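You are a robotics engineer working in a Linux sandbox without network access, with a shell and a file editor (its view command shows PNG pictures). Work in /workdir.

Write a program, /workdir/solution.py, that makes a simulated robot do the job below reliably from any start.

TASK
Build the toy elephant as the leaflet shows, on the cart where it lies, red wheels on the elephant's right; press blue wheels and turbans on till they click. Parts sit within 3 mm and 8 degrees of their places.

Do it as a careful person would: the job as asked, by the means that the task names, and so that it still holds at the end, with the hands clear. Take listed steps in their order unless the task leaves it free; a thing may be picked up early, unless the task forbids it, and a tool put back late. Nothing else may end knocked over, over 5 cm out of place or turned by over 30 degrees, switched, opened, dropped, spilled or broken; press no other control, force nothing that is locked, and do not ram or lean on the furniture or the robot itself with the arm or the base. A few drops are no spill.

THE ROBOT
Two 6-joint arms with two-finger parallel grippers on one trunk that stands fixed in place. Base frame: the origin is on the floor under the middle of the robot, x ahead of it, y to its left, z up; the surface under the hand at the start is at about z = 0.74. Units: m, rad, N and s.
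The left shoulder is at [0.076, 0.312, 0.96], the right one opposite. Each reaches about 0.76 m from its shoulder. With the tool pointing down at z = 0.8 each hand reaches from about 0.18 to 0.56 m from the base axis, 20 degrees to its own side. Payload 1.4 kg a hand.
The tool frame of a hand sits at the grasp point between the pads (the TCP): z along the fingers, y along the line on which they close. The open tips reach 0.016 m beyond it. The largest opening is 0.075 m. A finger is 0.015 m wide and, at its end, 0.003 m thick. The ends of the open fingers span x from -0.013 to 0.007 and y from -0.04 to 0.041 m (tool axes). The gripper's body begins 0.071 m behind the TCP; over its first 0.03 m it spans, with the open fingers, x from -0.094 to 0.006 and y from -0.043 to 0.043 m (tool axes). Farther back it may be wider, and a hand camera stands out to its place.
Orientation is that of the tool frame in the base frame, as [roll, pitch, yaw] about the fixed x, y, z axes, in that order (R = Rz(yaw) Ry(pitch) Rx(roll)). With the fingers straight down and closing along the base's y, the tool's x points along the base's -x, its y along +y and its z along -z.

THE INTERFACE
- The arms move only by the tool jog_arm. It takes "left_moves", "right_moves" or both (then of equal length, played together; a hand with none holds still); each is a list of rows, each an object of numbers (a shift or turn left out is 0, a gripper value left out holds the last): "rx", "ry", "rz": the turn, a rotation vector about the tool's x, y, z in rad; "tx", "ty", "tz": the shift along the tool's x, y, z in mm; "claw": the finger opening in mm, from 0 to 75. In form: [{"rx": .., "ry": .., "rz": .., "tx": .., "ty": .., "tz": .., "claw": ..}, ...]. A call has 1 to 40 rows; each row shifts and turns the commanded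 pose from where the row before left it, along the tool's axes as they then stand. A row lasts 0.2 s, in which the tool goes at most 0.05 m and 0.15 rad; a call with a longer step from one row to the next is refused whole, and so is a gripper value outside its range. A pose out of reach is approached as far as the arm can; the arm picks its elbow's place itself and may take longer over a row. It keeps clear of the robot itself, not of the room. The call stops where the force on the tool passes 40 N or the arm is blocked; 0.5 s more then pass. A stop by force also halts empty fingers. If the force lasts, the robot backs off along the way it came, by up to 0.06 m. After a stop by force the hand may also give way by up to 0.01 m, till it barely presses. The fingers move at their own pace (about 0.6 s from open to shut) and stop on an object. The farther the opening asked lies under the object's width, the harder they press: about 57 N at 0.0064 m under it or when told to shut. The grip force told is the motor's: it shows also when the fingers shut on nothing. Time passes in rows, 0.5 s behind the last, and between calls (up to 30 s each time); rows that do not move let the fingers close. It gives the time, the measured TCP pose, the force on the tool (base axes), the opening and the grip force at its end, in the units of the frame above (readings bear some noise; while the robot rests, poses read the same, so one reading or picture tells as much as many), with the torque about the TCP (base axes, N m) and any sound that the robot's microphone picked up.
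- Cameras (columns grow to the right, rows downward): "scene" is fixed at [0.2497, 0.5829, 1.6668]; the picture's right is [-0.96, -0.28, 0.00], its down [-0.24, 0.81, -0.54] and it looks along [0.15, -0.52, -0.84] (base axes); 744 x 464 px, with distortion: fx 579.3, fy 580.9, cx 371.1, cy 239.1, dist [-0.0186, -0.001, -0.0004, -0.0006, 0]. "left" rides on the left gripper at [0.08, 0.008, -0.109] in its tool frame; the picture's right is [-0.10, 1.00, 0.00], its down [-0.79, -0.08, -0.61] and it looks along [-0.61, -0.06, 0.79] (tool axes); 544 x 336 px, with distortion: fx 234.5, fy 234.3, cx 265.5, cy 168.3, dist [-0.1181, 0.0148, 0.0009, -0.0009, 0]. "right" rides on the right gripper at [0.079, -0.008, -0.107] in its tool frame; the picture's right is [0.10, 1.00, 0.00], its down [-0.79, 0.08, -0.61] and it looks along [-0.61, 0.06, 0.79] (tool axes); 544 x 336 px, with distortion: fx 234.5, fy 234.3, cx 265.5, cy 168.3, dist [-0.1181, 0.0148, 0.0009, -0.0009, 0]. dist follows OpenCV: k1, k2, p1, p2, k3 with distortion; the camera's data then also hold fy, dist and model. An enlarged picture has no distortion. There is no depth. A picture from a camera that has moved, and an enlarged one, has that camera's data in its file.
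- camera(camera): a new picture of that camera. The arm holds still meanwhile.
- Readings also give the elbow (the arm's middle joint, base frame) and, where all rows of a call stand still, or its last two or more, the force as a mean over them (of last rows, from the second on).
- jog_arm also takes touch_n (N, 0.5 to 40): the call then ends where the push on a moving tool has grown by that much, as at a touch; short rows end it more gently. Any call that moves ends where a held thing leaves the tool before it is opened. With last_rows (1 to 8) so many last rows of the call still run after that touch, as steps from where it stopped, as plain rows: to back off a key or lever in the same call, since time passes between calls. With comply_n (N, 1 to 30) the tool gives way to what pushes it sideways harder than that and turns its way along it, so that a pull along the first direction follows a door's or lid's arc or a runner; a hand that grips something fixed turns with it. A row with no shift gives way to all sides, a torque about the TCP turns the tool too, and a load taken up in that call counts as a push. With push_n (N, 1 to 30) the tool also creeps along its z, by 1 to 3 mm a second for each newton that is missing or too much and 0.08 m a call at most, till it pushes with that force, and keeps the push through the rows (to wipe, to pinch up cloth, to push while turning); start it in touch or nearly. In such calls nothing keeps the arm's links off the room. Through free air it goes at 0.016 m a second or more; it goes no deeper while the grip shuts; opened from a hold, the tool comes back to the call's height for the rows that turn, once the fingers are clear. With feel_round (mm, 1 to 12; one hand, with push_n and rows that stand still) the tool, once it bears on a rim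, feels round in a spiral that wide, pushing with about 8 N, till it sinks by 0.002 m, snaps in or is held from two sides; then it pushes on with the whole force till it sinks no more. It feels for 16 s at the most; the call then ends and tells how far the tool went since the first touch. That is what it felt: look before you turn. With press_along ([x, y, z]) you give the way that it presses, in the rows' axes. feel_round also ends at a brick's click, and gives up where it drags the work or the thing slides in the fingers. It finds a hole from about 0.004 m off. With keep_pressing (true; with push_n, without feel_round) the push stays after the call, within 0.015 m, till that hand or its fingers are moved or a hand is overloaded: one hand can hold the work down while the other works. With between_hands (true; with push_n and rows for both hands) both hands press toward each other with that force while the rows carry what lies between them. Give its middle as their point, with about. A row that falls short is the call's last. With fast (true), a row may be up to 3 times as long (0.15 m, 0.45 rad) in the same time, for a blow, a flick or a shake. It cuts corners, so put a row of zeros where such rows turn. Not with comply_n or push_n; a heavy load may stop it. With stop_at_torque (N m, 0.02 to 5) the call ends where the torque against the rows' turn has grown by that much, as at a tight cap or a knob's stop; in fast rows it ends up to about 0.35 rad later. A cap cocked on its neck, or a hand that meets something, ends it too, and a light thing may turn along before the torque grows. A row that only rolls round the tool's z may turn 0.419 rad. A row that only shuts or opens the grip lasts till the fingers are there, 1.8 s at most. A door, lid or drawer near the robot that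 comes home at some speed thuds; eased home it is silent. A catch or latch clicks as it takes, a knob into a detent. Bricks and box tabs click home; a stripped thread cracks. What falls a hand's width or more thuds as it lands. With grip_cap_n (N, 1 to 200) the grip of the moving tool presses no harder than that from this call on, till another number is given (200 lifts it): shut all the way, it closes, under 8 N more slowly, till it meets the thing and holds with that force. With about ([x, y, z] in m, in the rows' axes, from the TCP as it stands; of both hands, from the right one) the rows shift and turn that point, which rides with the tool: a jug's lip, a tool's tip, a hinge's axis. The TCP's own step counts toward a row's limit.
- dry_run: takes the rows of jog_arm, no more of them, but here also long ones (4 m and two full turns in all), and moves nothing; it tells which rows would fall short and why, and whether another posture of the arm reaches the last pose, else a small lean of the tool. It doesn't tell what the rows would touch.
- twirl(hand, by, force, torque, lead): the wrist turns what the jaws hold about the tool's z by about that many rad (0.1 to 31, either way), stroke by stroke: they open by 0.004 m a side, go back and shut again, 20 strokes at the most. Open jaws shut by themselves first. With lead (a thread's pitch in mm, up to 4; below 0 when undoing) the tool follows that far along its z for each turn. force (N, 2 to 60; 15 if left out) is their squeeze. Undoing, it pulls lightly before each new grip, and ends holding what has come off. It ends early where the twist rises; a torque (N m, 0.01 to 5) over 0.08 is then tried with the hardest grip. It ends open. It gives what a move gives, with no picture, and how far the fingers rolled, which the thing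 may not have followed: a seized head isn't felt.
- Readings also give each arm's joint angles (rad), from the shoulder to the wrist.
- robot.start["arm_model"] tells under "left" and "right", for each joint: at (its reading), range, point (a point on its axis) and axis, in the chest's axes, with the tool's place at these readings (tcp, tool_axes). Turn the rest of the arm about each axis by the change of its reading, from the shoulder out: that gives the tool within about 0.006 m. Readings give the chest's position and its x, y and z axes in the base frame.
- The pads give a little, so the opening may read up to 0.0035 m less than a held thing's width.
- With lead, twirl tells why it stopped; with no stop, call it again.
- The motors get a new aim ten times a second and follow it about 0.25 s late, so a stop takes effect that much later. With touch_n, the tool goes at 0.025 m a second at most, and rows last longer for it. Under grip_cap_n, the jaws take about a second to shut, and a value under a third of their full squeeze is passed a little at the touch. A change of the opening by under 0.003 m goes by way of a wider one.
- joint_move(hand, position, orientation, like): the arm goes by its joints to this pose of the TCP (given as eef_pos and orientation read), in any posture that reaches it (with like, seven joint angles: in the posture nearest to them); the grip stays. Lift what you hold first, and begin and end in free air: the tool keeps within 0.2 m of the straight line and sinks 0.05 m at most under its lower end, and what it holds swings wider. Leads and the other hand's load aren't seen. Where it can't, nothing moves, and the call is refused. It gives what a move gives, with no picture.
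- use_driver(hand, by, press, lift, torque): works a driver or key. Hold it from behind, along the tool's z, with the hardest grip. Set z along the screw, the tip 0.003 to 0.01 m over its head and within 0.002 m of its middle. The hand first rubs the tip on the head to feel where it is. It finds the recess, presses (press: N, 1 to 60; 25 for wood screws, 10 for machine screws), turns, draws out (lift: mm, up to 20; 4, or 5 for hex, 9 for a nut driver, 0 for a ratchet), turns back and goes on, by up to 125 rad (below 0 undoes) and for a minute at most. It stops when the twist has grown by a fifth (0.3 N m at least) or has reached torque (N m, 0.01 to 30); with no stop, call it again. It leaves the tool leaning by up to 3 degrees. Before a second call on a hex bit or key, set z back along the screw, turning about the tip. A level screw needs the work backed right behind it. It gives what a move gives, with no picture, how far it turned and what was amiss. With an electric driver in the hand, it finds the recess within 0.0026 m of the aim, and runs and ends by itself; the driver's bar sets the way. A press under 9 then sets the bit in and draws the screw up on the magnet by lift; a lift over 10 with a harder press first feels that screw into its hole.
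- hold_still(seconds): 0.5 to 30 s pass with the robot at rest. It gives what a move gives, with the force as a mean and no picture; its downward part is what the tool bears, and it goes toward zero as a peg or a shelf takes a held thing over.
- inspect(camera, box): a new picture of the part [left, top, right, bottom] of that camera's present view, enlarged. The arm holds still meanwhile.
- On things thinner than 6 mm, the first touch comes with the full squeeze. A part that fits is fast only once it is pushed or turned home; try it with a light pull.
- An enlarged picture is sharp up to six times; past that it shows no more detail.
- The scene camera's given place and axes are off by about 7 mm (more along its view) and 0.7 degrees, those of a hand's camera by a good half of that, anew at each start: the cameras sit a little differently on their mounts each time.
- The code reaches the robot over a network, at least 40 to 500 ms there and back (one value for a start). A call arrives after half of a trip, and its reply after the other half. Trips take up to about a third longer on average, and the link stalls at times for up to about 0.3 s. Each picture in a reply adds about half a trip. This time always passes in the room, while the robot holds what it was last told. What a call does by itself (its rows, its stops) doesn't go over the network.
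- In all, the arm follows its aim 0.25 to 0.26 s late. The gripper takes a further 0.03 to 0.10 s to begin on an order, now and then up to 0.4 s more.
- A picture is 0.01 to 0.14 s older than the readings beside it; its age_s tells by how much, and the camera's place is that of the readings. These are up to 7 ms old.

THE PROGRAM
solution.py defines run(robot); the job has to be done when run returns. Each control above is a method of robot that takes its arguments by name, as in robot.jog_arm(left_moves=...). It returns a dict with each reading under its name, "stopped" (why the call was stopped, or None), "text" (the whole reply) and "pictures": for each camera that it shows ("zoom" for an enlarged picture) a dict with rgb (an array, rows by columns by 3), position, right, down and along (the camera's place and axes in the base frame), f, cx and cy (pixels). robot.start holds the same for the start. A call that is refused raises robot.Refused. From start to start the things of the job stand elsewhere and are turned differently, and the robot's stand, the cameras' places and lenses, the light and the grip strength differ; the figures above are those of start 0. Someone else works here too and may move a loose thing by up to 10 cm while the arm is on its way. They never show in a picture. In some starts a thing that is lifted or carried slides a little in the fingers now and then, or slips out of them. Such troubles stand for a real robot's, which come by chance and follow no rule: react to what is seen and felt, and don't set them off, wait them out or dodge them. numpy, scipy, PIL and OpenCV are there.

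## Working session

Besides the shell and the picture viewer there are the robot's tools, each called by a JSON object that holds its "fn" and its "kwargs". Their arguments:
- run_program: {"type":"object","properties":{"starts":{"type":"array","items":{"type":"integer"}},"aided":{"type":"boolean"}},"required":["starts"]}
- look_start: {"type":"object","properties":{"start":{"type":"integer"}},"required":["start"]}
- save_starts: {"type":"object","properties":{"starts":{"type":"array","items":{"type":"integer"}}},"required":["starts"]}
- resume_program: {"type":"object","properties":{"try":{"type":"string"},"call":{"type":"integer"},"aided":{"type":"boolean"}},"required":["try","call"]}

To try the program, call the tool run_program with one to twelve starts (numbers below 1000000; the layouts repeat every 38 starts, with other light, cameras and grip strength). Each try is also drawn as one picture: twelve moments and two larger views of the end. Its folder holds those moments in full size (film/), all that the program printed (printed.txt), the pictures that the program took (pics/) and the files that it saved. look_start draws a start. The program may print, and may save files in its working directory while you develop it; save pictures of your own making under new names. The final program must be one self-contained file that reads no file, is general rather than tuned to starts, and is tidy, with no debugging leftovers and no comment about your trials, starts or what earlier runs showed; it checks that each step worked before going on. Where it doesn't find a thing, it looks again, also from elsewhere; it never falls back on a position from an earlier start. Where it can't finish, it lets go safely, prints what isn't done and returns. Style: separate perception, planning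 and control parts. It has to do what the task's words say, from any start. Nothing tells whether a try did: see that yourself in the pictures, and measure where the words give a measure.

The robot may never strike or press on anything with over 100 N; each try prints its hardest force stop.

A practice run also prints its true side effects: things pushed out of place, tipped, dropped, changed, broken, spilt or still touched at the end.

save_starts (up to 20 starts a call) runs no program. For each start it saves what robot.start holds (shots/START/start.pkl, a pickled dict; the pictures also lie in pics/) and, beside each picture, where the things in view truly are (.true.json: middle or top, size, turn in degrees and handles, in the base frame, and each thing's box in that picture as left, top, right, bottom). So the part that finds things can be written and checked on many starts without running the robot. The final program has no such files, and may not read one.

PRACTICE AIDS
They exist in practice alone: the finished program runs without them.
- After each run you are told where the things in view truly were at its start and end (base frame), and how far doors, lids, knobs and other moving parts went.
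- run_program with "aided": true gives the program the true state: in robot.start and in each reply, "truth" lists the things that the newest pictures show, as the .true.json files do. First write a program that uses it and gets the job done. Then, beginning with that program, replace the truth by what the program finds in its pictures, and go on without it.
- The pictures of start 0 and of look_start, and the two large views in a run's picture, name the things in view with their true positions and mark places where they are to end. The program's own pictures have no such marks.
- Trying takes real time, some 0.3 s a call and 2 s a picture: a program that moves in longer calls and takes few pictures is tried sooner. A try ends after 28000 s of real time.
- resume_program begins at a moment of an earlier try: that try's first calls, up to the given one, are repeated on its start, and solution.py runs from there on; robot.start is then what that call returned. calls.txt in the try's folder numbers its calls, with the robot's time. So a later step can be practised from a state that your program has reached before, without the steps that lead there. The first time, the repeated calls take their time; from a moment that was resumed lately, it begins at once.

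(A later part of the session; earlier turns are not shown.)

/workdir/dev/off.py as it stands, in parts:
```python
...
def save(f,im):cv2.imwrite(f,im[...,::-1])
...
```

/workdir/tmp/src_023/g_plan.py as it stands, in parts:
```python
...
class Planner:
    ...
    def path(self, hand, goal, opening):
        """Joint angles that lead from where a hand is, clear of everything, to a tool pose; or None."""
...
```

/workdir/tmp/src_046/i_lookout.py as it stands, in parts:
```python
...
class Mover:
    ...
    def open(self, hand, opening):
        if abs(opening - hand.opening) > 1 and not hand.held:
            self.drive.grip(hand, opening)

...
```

```bash
cd /workdir && cat src/j_fitter.py
```

```text
# ======================================================================
# Control: taking, fitting and pressing one part
# ======================================================================

IN_GRIP = variances((0.6, 0.25, 0.6), (0.8, 1.5, 0.8))
SLIPPED = variances((4, 0.3, 4), (1, 10, 1))
SQUEEZE = 7


class Fitter:
    """Handles one part at a time; `taken` is the stance of the last grip, and `gripped` how the part then sat."""

    def __init__(self, world, planner, drive, mover, lookout):
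        self.world, self.planner, self.drive, self.mover, self.lookout = world, planner, drive, mover, lookout
        self.taken = self.gripped = None

    def take(self, part, stance):
        """Grips a part and lifts it."""
        world, drive, hand, planned = self.world, self.drive, stance.hand, part.pose
        strays = (0.2 * ON_TABLE, 25 * ON_TABLE)

        def tool():
            T = part.kind.nearest(part.pose, planned) @ inv(planned) @ stance.tool
            if not part.known or apart(T, stance.tool) > 3.5:
                raise Setback(f"the {part.kind.name} isn't where it was")
            return T

        self.mover.make_room(hand, [stance.tool, shifted(stance.tool, stance.lead_out)])
        self.mover.travel(hand, shifted(stance.tool, stance.lead_out), stance.opening)
        hand.engaged = stance
        if pictures := self.lookout.close_ups(part):
            part.known = world.follow(part, pictures + [hand.camera.shoot()], (*strays, DISPLACED))
        for share in (1, 0.55):
            drive.settle(hand, shifted(tool(), share * stance.lead_out), 1.2, loose=unit(stance.lead_out))
        drive.settle(hand, tool(), 0.9)
        world.follow(part, self.lookout.close_ups(part), strays)
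        drive.settle(hand, tool(), 0.9)
        drive.grip(hand, stance.grip.width - SQUEEZE, 4 if stance.askew else 200)
        self.taken = stance
        if not self.holds(hand, 8 if stance.askew else 2):
            raise Setback(f"the fingers don't close on the {part.kind.name} as they should")
        part.hand_to(hand, SLIPPED if stance.askew else IN_GRIP)
        part.T = inv(stance.grip.T) if stance.askew else self.centred(part, stance.grip)
        hand.held, self.gripped = part, part.T
        self.lift(stance)
        if stance.askew:
            drive.grip(hand, stance.grip.width - SQUEEZE)
        self.check_held(hand)
        hand.engaged, self.gripped = None, part.T

    def lift(self, stance):
        """Lifts the gripped part, pulling a little harder while it is wedged in its rack."""
        hand, start, lead = stance.hand, stance.hand.pose, stance.lead_in
        for share, further in pairwise((0, 1, 1.7, 2.5)):
            self.drive.slide(hand, shifted(start, share * lead), shifted(start, further * lead), 3)
            if gap(hand.pose, start)[:3] @ unit(lead) > norm(lead) - 7:
                return
        part = hand.held
        self.let_go(stance)
        part.known = False
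        raise Setback(f"the {part.kind.name} is stuck")

    @staticmethod
    def centred(part, grip):
        """A part's pose in the hand once the fingers have pushed it to their middle."""
        due = part.kind.nearest(inv(grip.T), part.T)
        return shifted(part.T, (apply(due, part.kind.centre) - apply(part.T, part.kind.centre)) * Y)

    def holds(self, hand, excess=2):
        return -4.5 < hand.opening - self.taken.grip.width < excess

    def check_held(self, hand, point=None, radius=None):
        """Makes sure how the part sits in the hand; the pictures that show it."""
        part = hand.held
        if not self.holds(hand):
            raise Setback(f"the {part.kind.name} has slipped")
        pictures = self.find_held(part, (0.1 * IN_GRIP, SLIPPED), point, radius)
        if not pictures:
            raise Setback(f"the {part.kind.name} isn't seen in the hand")
        return pictures

    def find_held(self, part, strays, point=None, radius=None):
        """Refits the held part, from a second side too if in doubt; the pictures that show it, if any do.

        A faint likeness will do if no picture shows it sitting otherwise.
        """
        before, shown = part.T, []
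        for pictures in self.lookout.views(part, point, radius):
            if self.world.follow(part, pictures, strays, [self.gripped]):
                if shown or (part.doubt < 1 and apart(part.kind.nearest(before, part.T), part.T) < 3):
                    return pictures
                shown = pictures
        pictures = self.lookout.close_ups(part, point, radius)
        return pictures if self.world.follow(part, pictures, strays[:1], least=FAINT) else []

    def bring(self, transfer):
        """Carries the held part to its place's lead-in; the stance there, for the grip as it really is."""
        hand, part = transfer.take.hand, transfer.part
        for _ in range(3):
            stance = self.planner.amend(transfer)
            if stance is None:
                break
            hand.engaged = None
            self.mover.make_room(hand, stance.tools())
            self.mover.travel(hand, shifted(stance.tool, stance.lead_in))
            hand.engaged = stance
            self.check_held(hand)
            if stance.grip.slip(part) < 4:
                return stance
        raise Setback(f"the {part.kind.name} sits badly in the hand")

    def let_go(self, stance, site=None):
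        """Opens the fingers. They fence the parasol in for a moment, so that it doesn't rock over in its hole."""
        hand = stance.hand
        part, hand.held = hand.held, None
        with suppress(Setback):
            self.drive.relax(hand)
        if site:
            self.world.count_fitted(part, site)
        else:
            part.hand_to(self.world.bench, ON_TABLE)
        if site and site.kind is PARASOL and stance.opening > stance.grip.width + 6:
            self.drive.grip(hand, stance.grip.width + 2.5)
        self.drive.grip(hand, stance.opening)

    def withdraw(self, hand):
        """Draws a hand straight back from the work."""
        stance, hand.engaged = hand.engaged, None
        lead = stance.lead_in if hand.held else stance.lead_out
        left = np.clip(1 - gap(hand.pose, stance.tool)[:3] @ lead / (lead @ lead), 0, 1.2)
        self.drive.slide(hand, hand.pose, shifted(hand.pose, left * lead), 4)
        self.drive.arms[hand].learn(0.3)

    def free_hands(self):
        """Draws both hands back from the work, and sets down what they still hold."""
        for hand in self.world.hands.values():
            if hand.held and not self.holds(hand, np.inf):
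                self.world.lose(hand.held)
                hand.held = None
        with suppress(Setback):
            self.drive.relax(*self.world.hands.values())
        for hand in self.world.hands.values():
            if hand.engaged and not hand.held:
                self.mover.open(hand, max(hand.engaged.opening, hand.opening + 5))
        for hand in self.world.hands.values():
            if hand.engaged:
                self.withdraw(hand)
        for hand in self.world.hands.values():
            if hand.held:
                self.put_back(hand)

    def put_back(self, hand):
        """Sets the held part down somewhere free, or where it was taken if it isn't known how it sits."""
        part, stance = hand.held, self.taken
        seen = self.find_held(part, (IN_GRIP, SLIPPED, 6 * SLIPPED))
        transfer = self.planner.refuge(hand, stance.grip.width) if seen and self.holds(hand) else None
        if transfer:
            self.set_down(self.bring(transfer), transfer.place)
            return
        self.mover.travel(hand, shifted(stance.tool, stance.lead_in))
        hand.engaged = stance
        for height in np.arange(20, -1, -5):
            self.drive.slide(hand, hand.pose, shifted(stance.tool, height * Z), 2)
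            if gap(hand.pose, stance.tool)[2] > height + 3:
                break
        self.let_go(stance)
        part.known = False
        self.withdraw(hand)

    def abandon(self, hand):
        """Lowers the held part as far as there is room under it, and lets go."""
        start, drop = hand.pose, self.planner.room_below(hand) * Z
        with suppress(Setback):
            self.drive.slide(hand, start, shifted(start, -drop), 3)
        self.let_go(self.taken)
        self.drive.slide(hand, hand.pose, shifted(start, 20 * Z))

    def set_down(self, stance, place):
        """Sets the held part on the table, or in its rack."""
        world, drive, hand, part = self.world, self.drive, stance.hand, stance.hand.held
        T = part.kind.nearest(place.T, stance.tool @ part.T)
        tool = T @ inv(part.T)
        drive.settle(hand, shifted(tool, 14 * Z), 1.0, loose=Z)
        drive.slide(hand, shifted(tool, 14 * Z), shifted(tool, -1.5 * Z), 2)
        self.let_go(stance)
        part.put(inv(world.bench.pose) @ T, ON_TABLE, world.bench)
        self.withdraw(hand)
        part.known = world.follow(part, self.lookout.close_ups(part), (ON_TABLE, 25 * ON_TABLE))

    def shove(self, part, stance):
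        """Pushes a part along the table with the fingertips."""
        drive, hand, end = self.drive, stance.hand, shifted(stance.tool, stance.lead_in)
        self.mover.make_room(hand, stance.tools())
        self.mover.travel(hand, stance.tool, stance.opening)
        drive.settle(hand, stance.tool, 1)
        drive.slide(hand, stance.tool, end, 2)
        drive.slide(hand, end, shifted(end, -12 * unit(stance.lead_in)), 3)
        part.T = inv(self.world.bench.pose) @ shifted(part.pose, stance.lead_in - 4 * unit(stance.lead_in))
        part.known = self.world.follow(part, self.lookout.close_ups(part), (25 * ON_TABLE,))

    def insert(self, stance, site, backing=None):
        """Fits the held part to its site and lets go of it."""
        hand, insertion = stance.hand, Insertion(self.world, self.drive, stance, site)
        downward, mouth = insertion.way[2] < -0.9, insertion.mouth()
        for attempt in range(5):
            if downward and attempt % 2 == 0:
                self.lookout.view(self.world.other(hand), mouth, 33, 220, skip=attempt // 2,
                                  across=unit(hand.camera.pose[:3, 3] - mouth), bulk=10 + 0.6 * site.kind.radius)
                self.check_held(hand)
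            self.line_up(insertion)
            if insertion.feed(attempt) and (not site.clicks or insertion.press(backing, attempt)):
                break
            insertion.back_off()
        else:
            raise Setback(f"the {site.name} doesn't go home")
        if downward:
            insertion.straighten()
        self.let_go(stance, site)
        self.withdraw(hand)

    def line_up(self, insertion):
        """Brings the part just in front of its site, by what the cameras show."""
        world, site, hand = self.world, insertion.site, insertion.hand
        base = world.part_at(site.base)
        insertion.settle(site.depth + 9, 1.5)
        for _ in range(4):
            insertion.settle(site.depth + 4, 0.8)
            before = insertion.miss()
            base.loosen(SLIGHTLY)
            pictures = self.check_held(hand, (insertion.mouth() + hand.held.centre) / 2, site.kind.radius + 25)
            if world.fit(pictures).refutes(base):
                raise Setback(f"the {base.kind.name} isn't where it was")
            if insertion.stance.grip.slip(hand.held) > 8:
                raise Setback(f"the {site.name} has shifted in the hand")
            if norm(insertion.miss() - before) < 1:
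                break
            hand.linkage.loosen()
        insertion.settle(site.depth + 2.5, 0.5)

    def back(self, stance, axle):
        """Pushes an axle home with the shut fingertips, and leaves them on its wheel."""
        world, drive, hand, way = self.world, self.drive, stance.hand, -unit(stance.lead_in)
        self.mover.make_room(hand, stance.tools())
        self.mover.travel(hand, shifted(stance.tool, stance.lead_in), 0)
        hand.engaged = stance
        world.follow(axle, self.lookout.close_ups(axle) + [hand.camera.shoot()], (SLIGHTLY, DISPLACED))
        home = world.goal(axle.site)
        tool = shifted(stance.tool, gap(home, stance.tool @ inv(stance.grip.T))[:3])
        start = shifted(tool, (gap(axle.pose, home)[:3] @ way - 5) * way)
        drive.settle(hand, start, 0.8, loose=way)
        drive.slide(hand, start, shifted(tool, 0.5 * way), 2)
        drive.arms[hand].learn(0.3, way)
        drive.push({hand: (tool, 1.5 * way)})
        axle.put(AXLE.nearest(axle.site.T, axle.T), variances(*axle.site.play), world.cart)


class Insertion:
    """The last stretch of a held part's way into its site. Distances count back from where it is home."""

    def __init__(self, world, drive, stance, site):
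        self.world, self.drive, self.stance, self.site = world, drive, stance, site
        self.hand, self.part, self.arm = stance.hand, stance.hand.held, drive.arms[stance.hand]
        self.way, self.clicks = world.goal(site)[:3, :3] @ site.way, drive.clicks

    def mouth(self):
        return apply(self.world.goal(self.site), self.site.lead - self.site.depth * self.site.way)

    def tool(self, distance):
        goal = self.site.kind.nearest(self.world.goal(self.site), self.stance.tool @ self.part.T)
        return goal @ pose(-distance * self.site.way) @ inv(self.part.T)

    def miss(self):
        return apply(self.part.pose, self.site.lead) - apply(self.world.goal(self.site), self.site.lead)

    def distance(self):
        return -self.miss() @ self.way

    def clicked(self):
        return self.site.clicks and self.drive.clicks > self.clicks

    def settle(self, distance, tolerance):
        self.drive.settle(self.hand, self.tool(distance), tolerance, apply(self.part.T, self.site.lead), self.way)

    def feed(self, attempt):
        """Feeds the part in, and coaxes it where it sticks; has it got as far as it goes without force?"""
        site, aimed, stuck = self.site, self.site.depth + 2.5, np.inf
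        enough = site.short + (3.5 if site.clicks or site.short else 1.5)
        while self.distance() > enough and not self.clicked():
            ahead = max(aimed - (5.5 if aimed > site.depth - 5 else 12), site.short - 0.5)
            self.drive.slide(self.hand, self.tool(aimed), self.tool(ahead), 2)
            aimed, reached = ahead, self.distance()
            if reached > max(enough, aimed + 2):
                if site.ledge and abs(reached - site.ledge) < 3:
                    self.dab()
                else:
                    self.stir(attempt)
                aimed = self.distance()
                if aimed > max(enough, min(reached, stuck) - 1):
                    return self.clicked() or aimed < (site.depth - 4.5 if site.clicks else min(3, site.depth / 2))
                stuck = aimed
            elif aimed > site.short + 3:
                self.arm.learn(0.3, self.way)
        return True

    def stir(self, attempt):
        """Leans lightly on the part while leading it round a small spiral."""
        tool, axes = self.tool(self.distance() - 1), pointing(self.way)
        angles = np.arange(1, 25) * np.pi / 4
        radii = (2.5 + 0.7 * attempt) * np.sin(angles / 6)
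        targets = [self.hand.exact_joints(shifted(tool, r * axes @ rz(a) @ X)) for a, r in zip(angles, radii)]
        force = (1.5 + 0.5 * attempt) * self.way
        self.drive.play({self.hand: self.arm.rows(targets[:1], force) + self.arm.rows(targets[1:], force)})

    def dab(self):
        """Lifts the part off a ledge and lowers it anew, a little to either side, till it passes."""
        stuck, across = self.distance(), self.part.pose[:3, 1]
        for aside in 0.3 * np.array([0, 1, -1, 0, 2, -2, 0, 3, -3, 5, -5]):
            above, below = (shifted(self.tool(distance), aside * across) for distance in (stuck + 4, stuck - 5.5))
            self.drive.slide(self.hand, self.tool(stuck), above, 2)
            self.arm.learn(0.3)
            self.drive.slide(self.hand, above, below, 2)
            if self.distance() < stuck - 3:
                return

    def back_off(self):
        self.drive.slide(self.hand, self.tool(self.distance()), self.tool(self.site.depth + 9), 3)
        self.arm.learn(0.3)

    def lean(self, force, backing):
        pushes = {self.hand: (self.tool(self.distance()), force * self.way)}
        if backing:
            pushes[backing.hand] = (backing.tool, -(force + 1) * self.way)
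        self.drive.push(pushes)

    def press(self, backing, attempt):
        """Presses harder and harder, against the other hand if that backs the work; has it clicked?"""
        if backing:
            backing.tool = backing.hand.pose
        for force in np.arange(4, 11 + 1.5 * attempt, 3):
            self.lean(force, backing)
            if self.clicked():
                break
        self.drive.relax(self.hand, *([backing.hand] if backing else []))
        return self.clicked()

    def straighten(self):
        """Leads the part to the middle of its play, and with it the seat, which turns easily on its peg."""
        for seat in (part for part in self.world.parts if part.kind is SEAT and part.site):
            if self.site.kind in (RIDER, TURBAN):
                seat.put(pose(seat.T[:3, 3], SEAT.nearest(seat.site.T, seat.T)[:3, :3]), SLIGHTLY, seat.parent)
        self.settle(self.distance(), 0.6)
```

```bash
cd /workdir && python - <<'E'
from PIL import Image,ImageDraw
import glob,os
fs=[f for f in sorted(glob.glob('runs/046_start1033/pics/*.png')) if 255<=int(os.path.basename(f).split('_')[0])<=470]
fs=fs[::max(1,len(fs)//40)][:48]
W=Image.new('RGB',(8*220,6*140))
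for k,f in enumerate(fs):
    im=Image.open(f).convert('RGB');im.thumbnail((220,140));ImageDraw.Draw(im).text((2,2),os.path.basename(f),fill=(255,255,0));W.paste(im,(k%8*220,k//8*140))
W.save('tmp/v.png')
E
```

```text
(no output)
```

View /workdir/tmp/v.png

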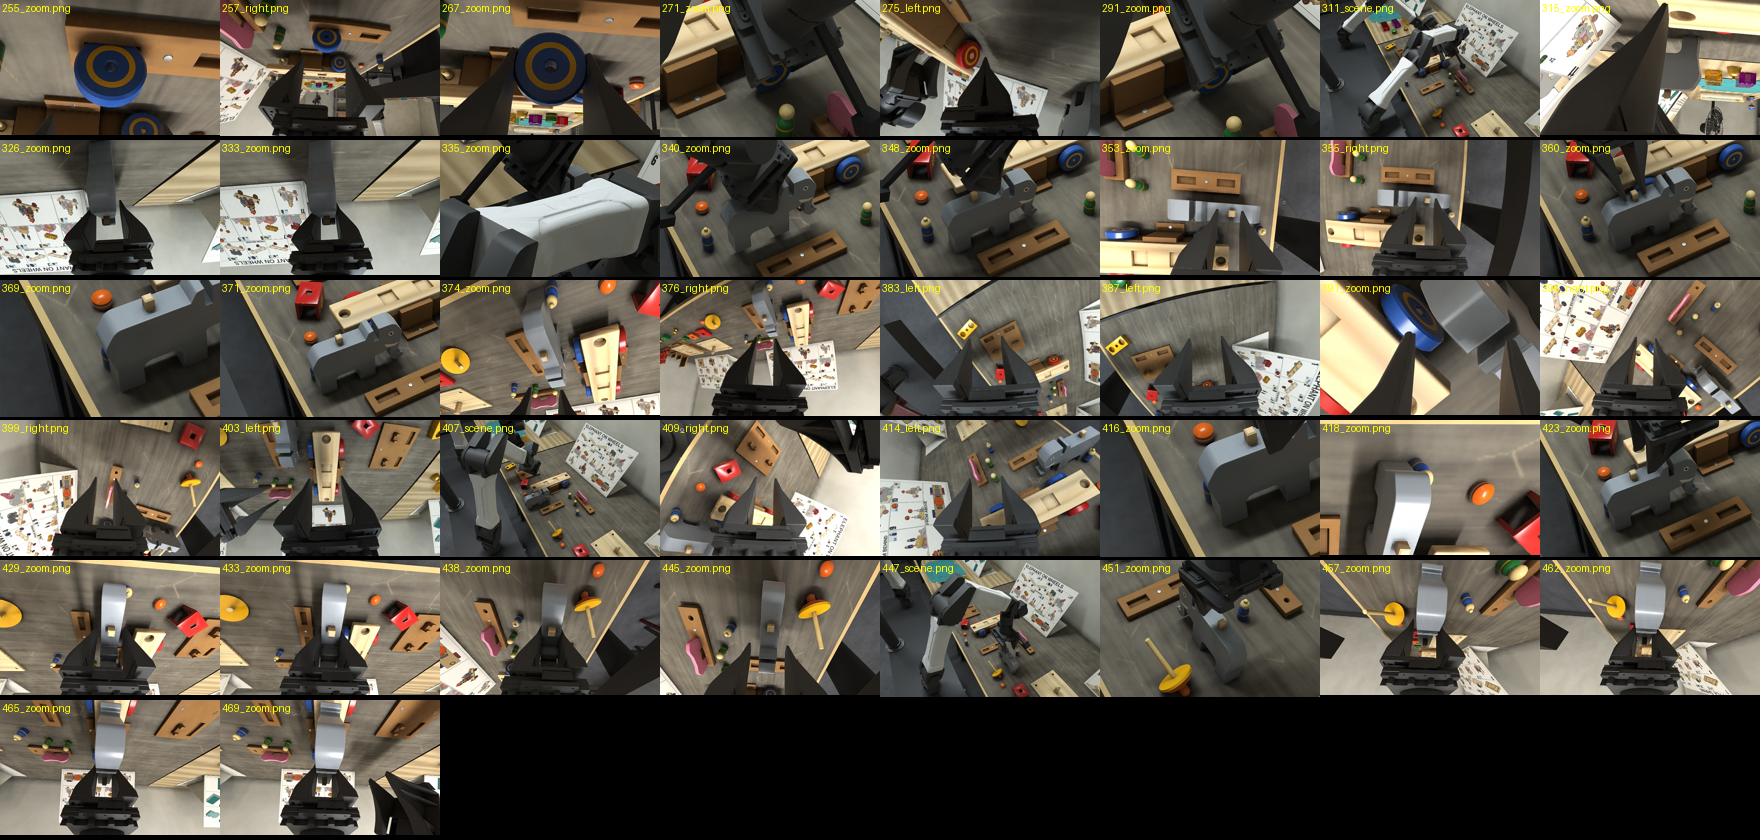

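```bash
cd /workdir && for d in runs/046_start*; do cmp solution.py $d/solution.py || echo DIFF $d; done; python -m py_compile solution.py && echo compiles; grep -H "Setback\|Stopped" runs/046_start*/printed.txt | cut -c1-150; grep -l "The elephant is built" runs/046_start*/printed.txt | wc -l
```

```text
compiles
runs/046_start1011/printed.txt:Setback at the ears: stopped in row 4 (right hand): the held thing left the tool; the commanded pose is now the measure
runs/046_start1016/printed.txt:Setback at the parasol: it doesn't sit in its place
runs/046_start1021/printed.txt:Setback at the parasol: it doesn't sit in its place
runs/046_start1025/printed.txt:Setback at the parasol: it doesn't sit in its place
runs/046_start1033/printed.txt:Setback at the elephant: the elephant has slipped
runs/046_start1037/printed.txt:Setback at the parasol: it doesn't sit in its place
runs/046_start1037/printed.txt:Setback at the parasol: it doesn't sit in its place
runs/046_start1037/printed.txt:Setback at the parasol: it doesn't sit in its place
runs/046_start1046/printed.txt:Setback at the rear axle: stopped in row 10 (left hand): the held thing left the tool; the commanded pose is now the me
12
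```

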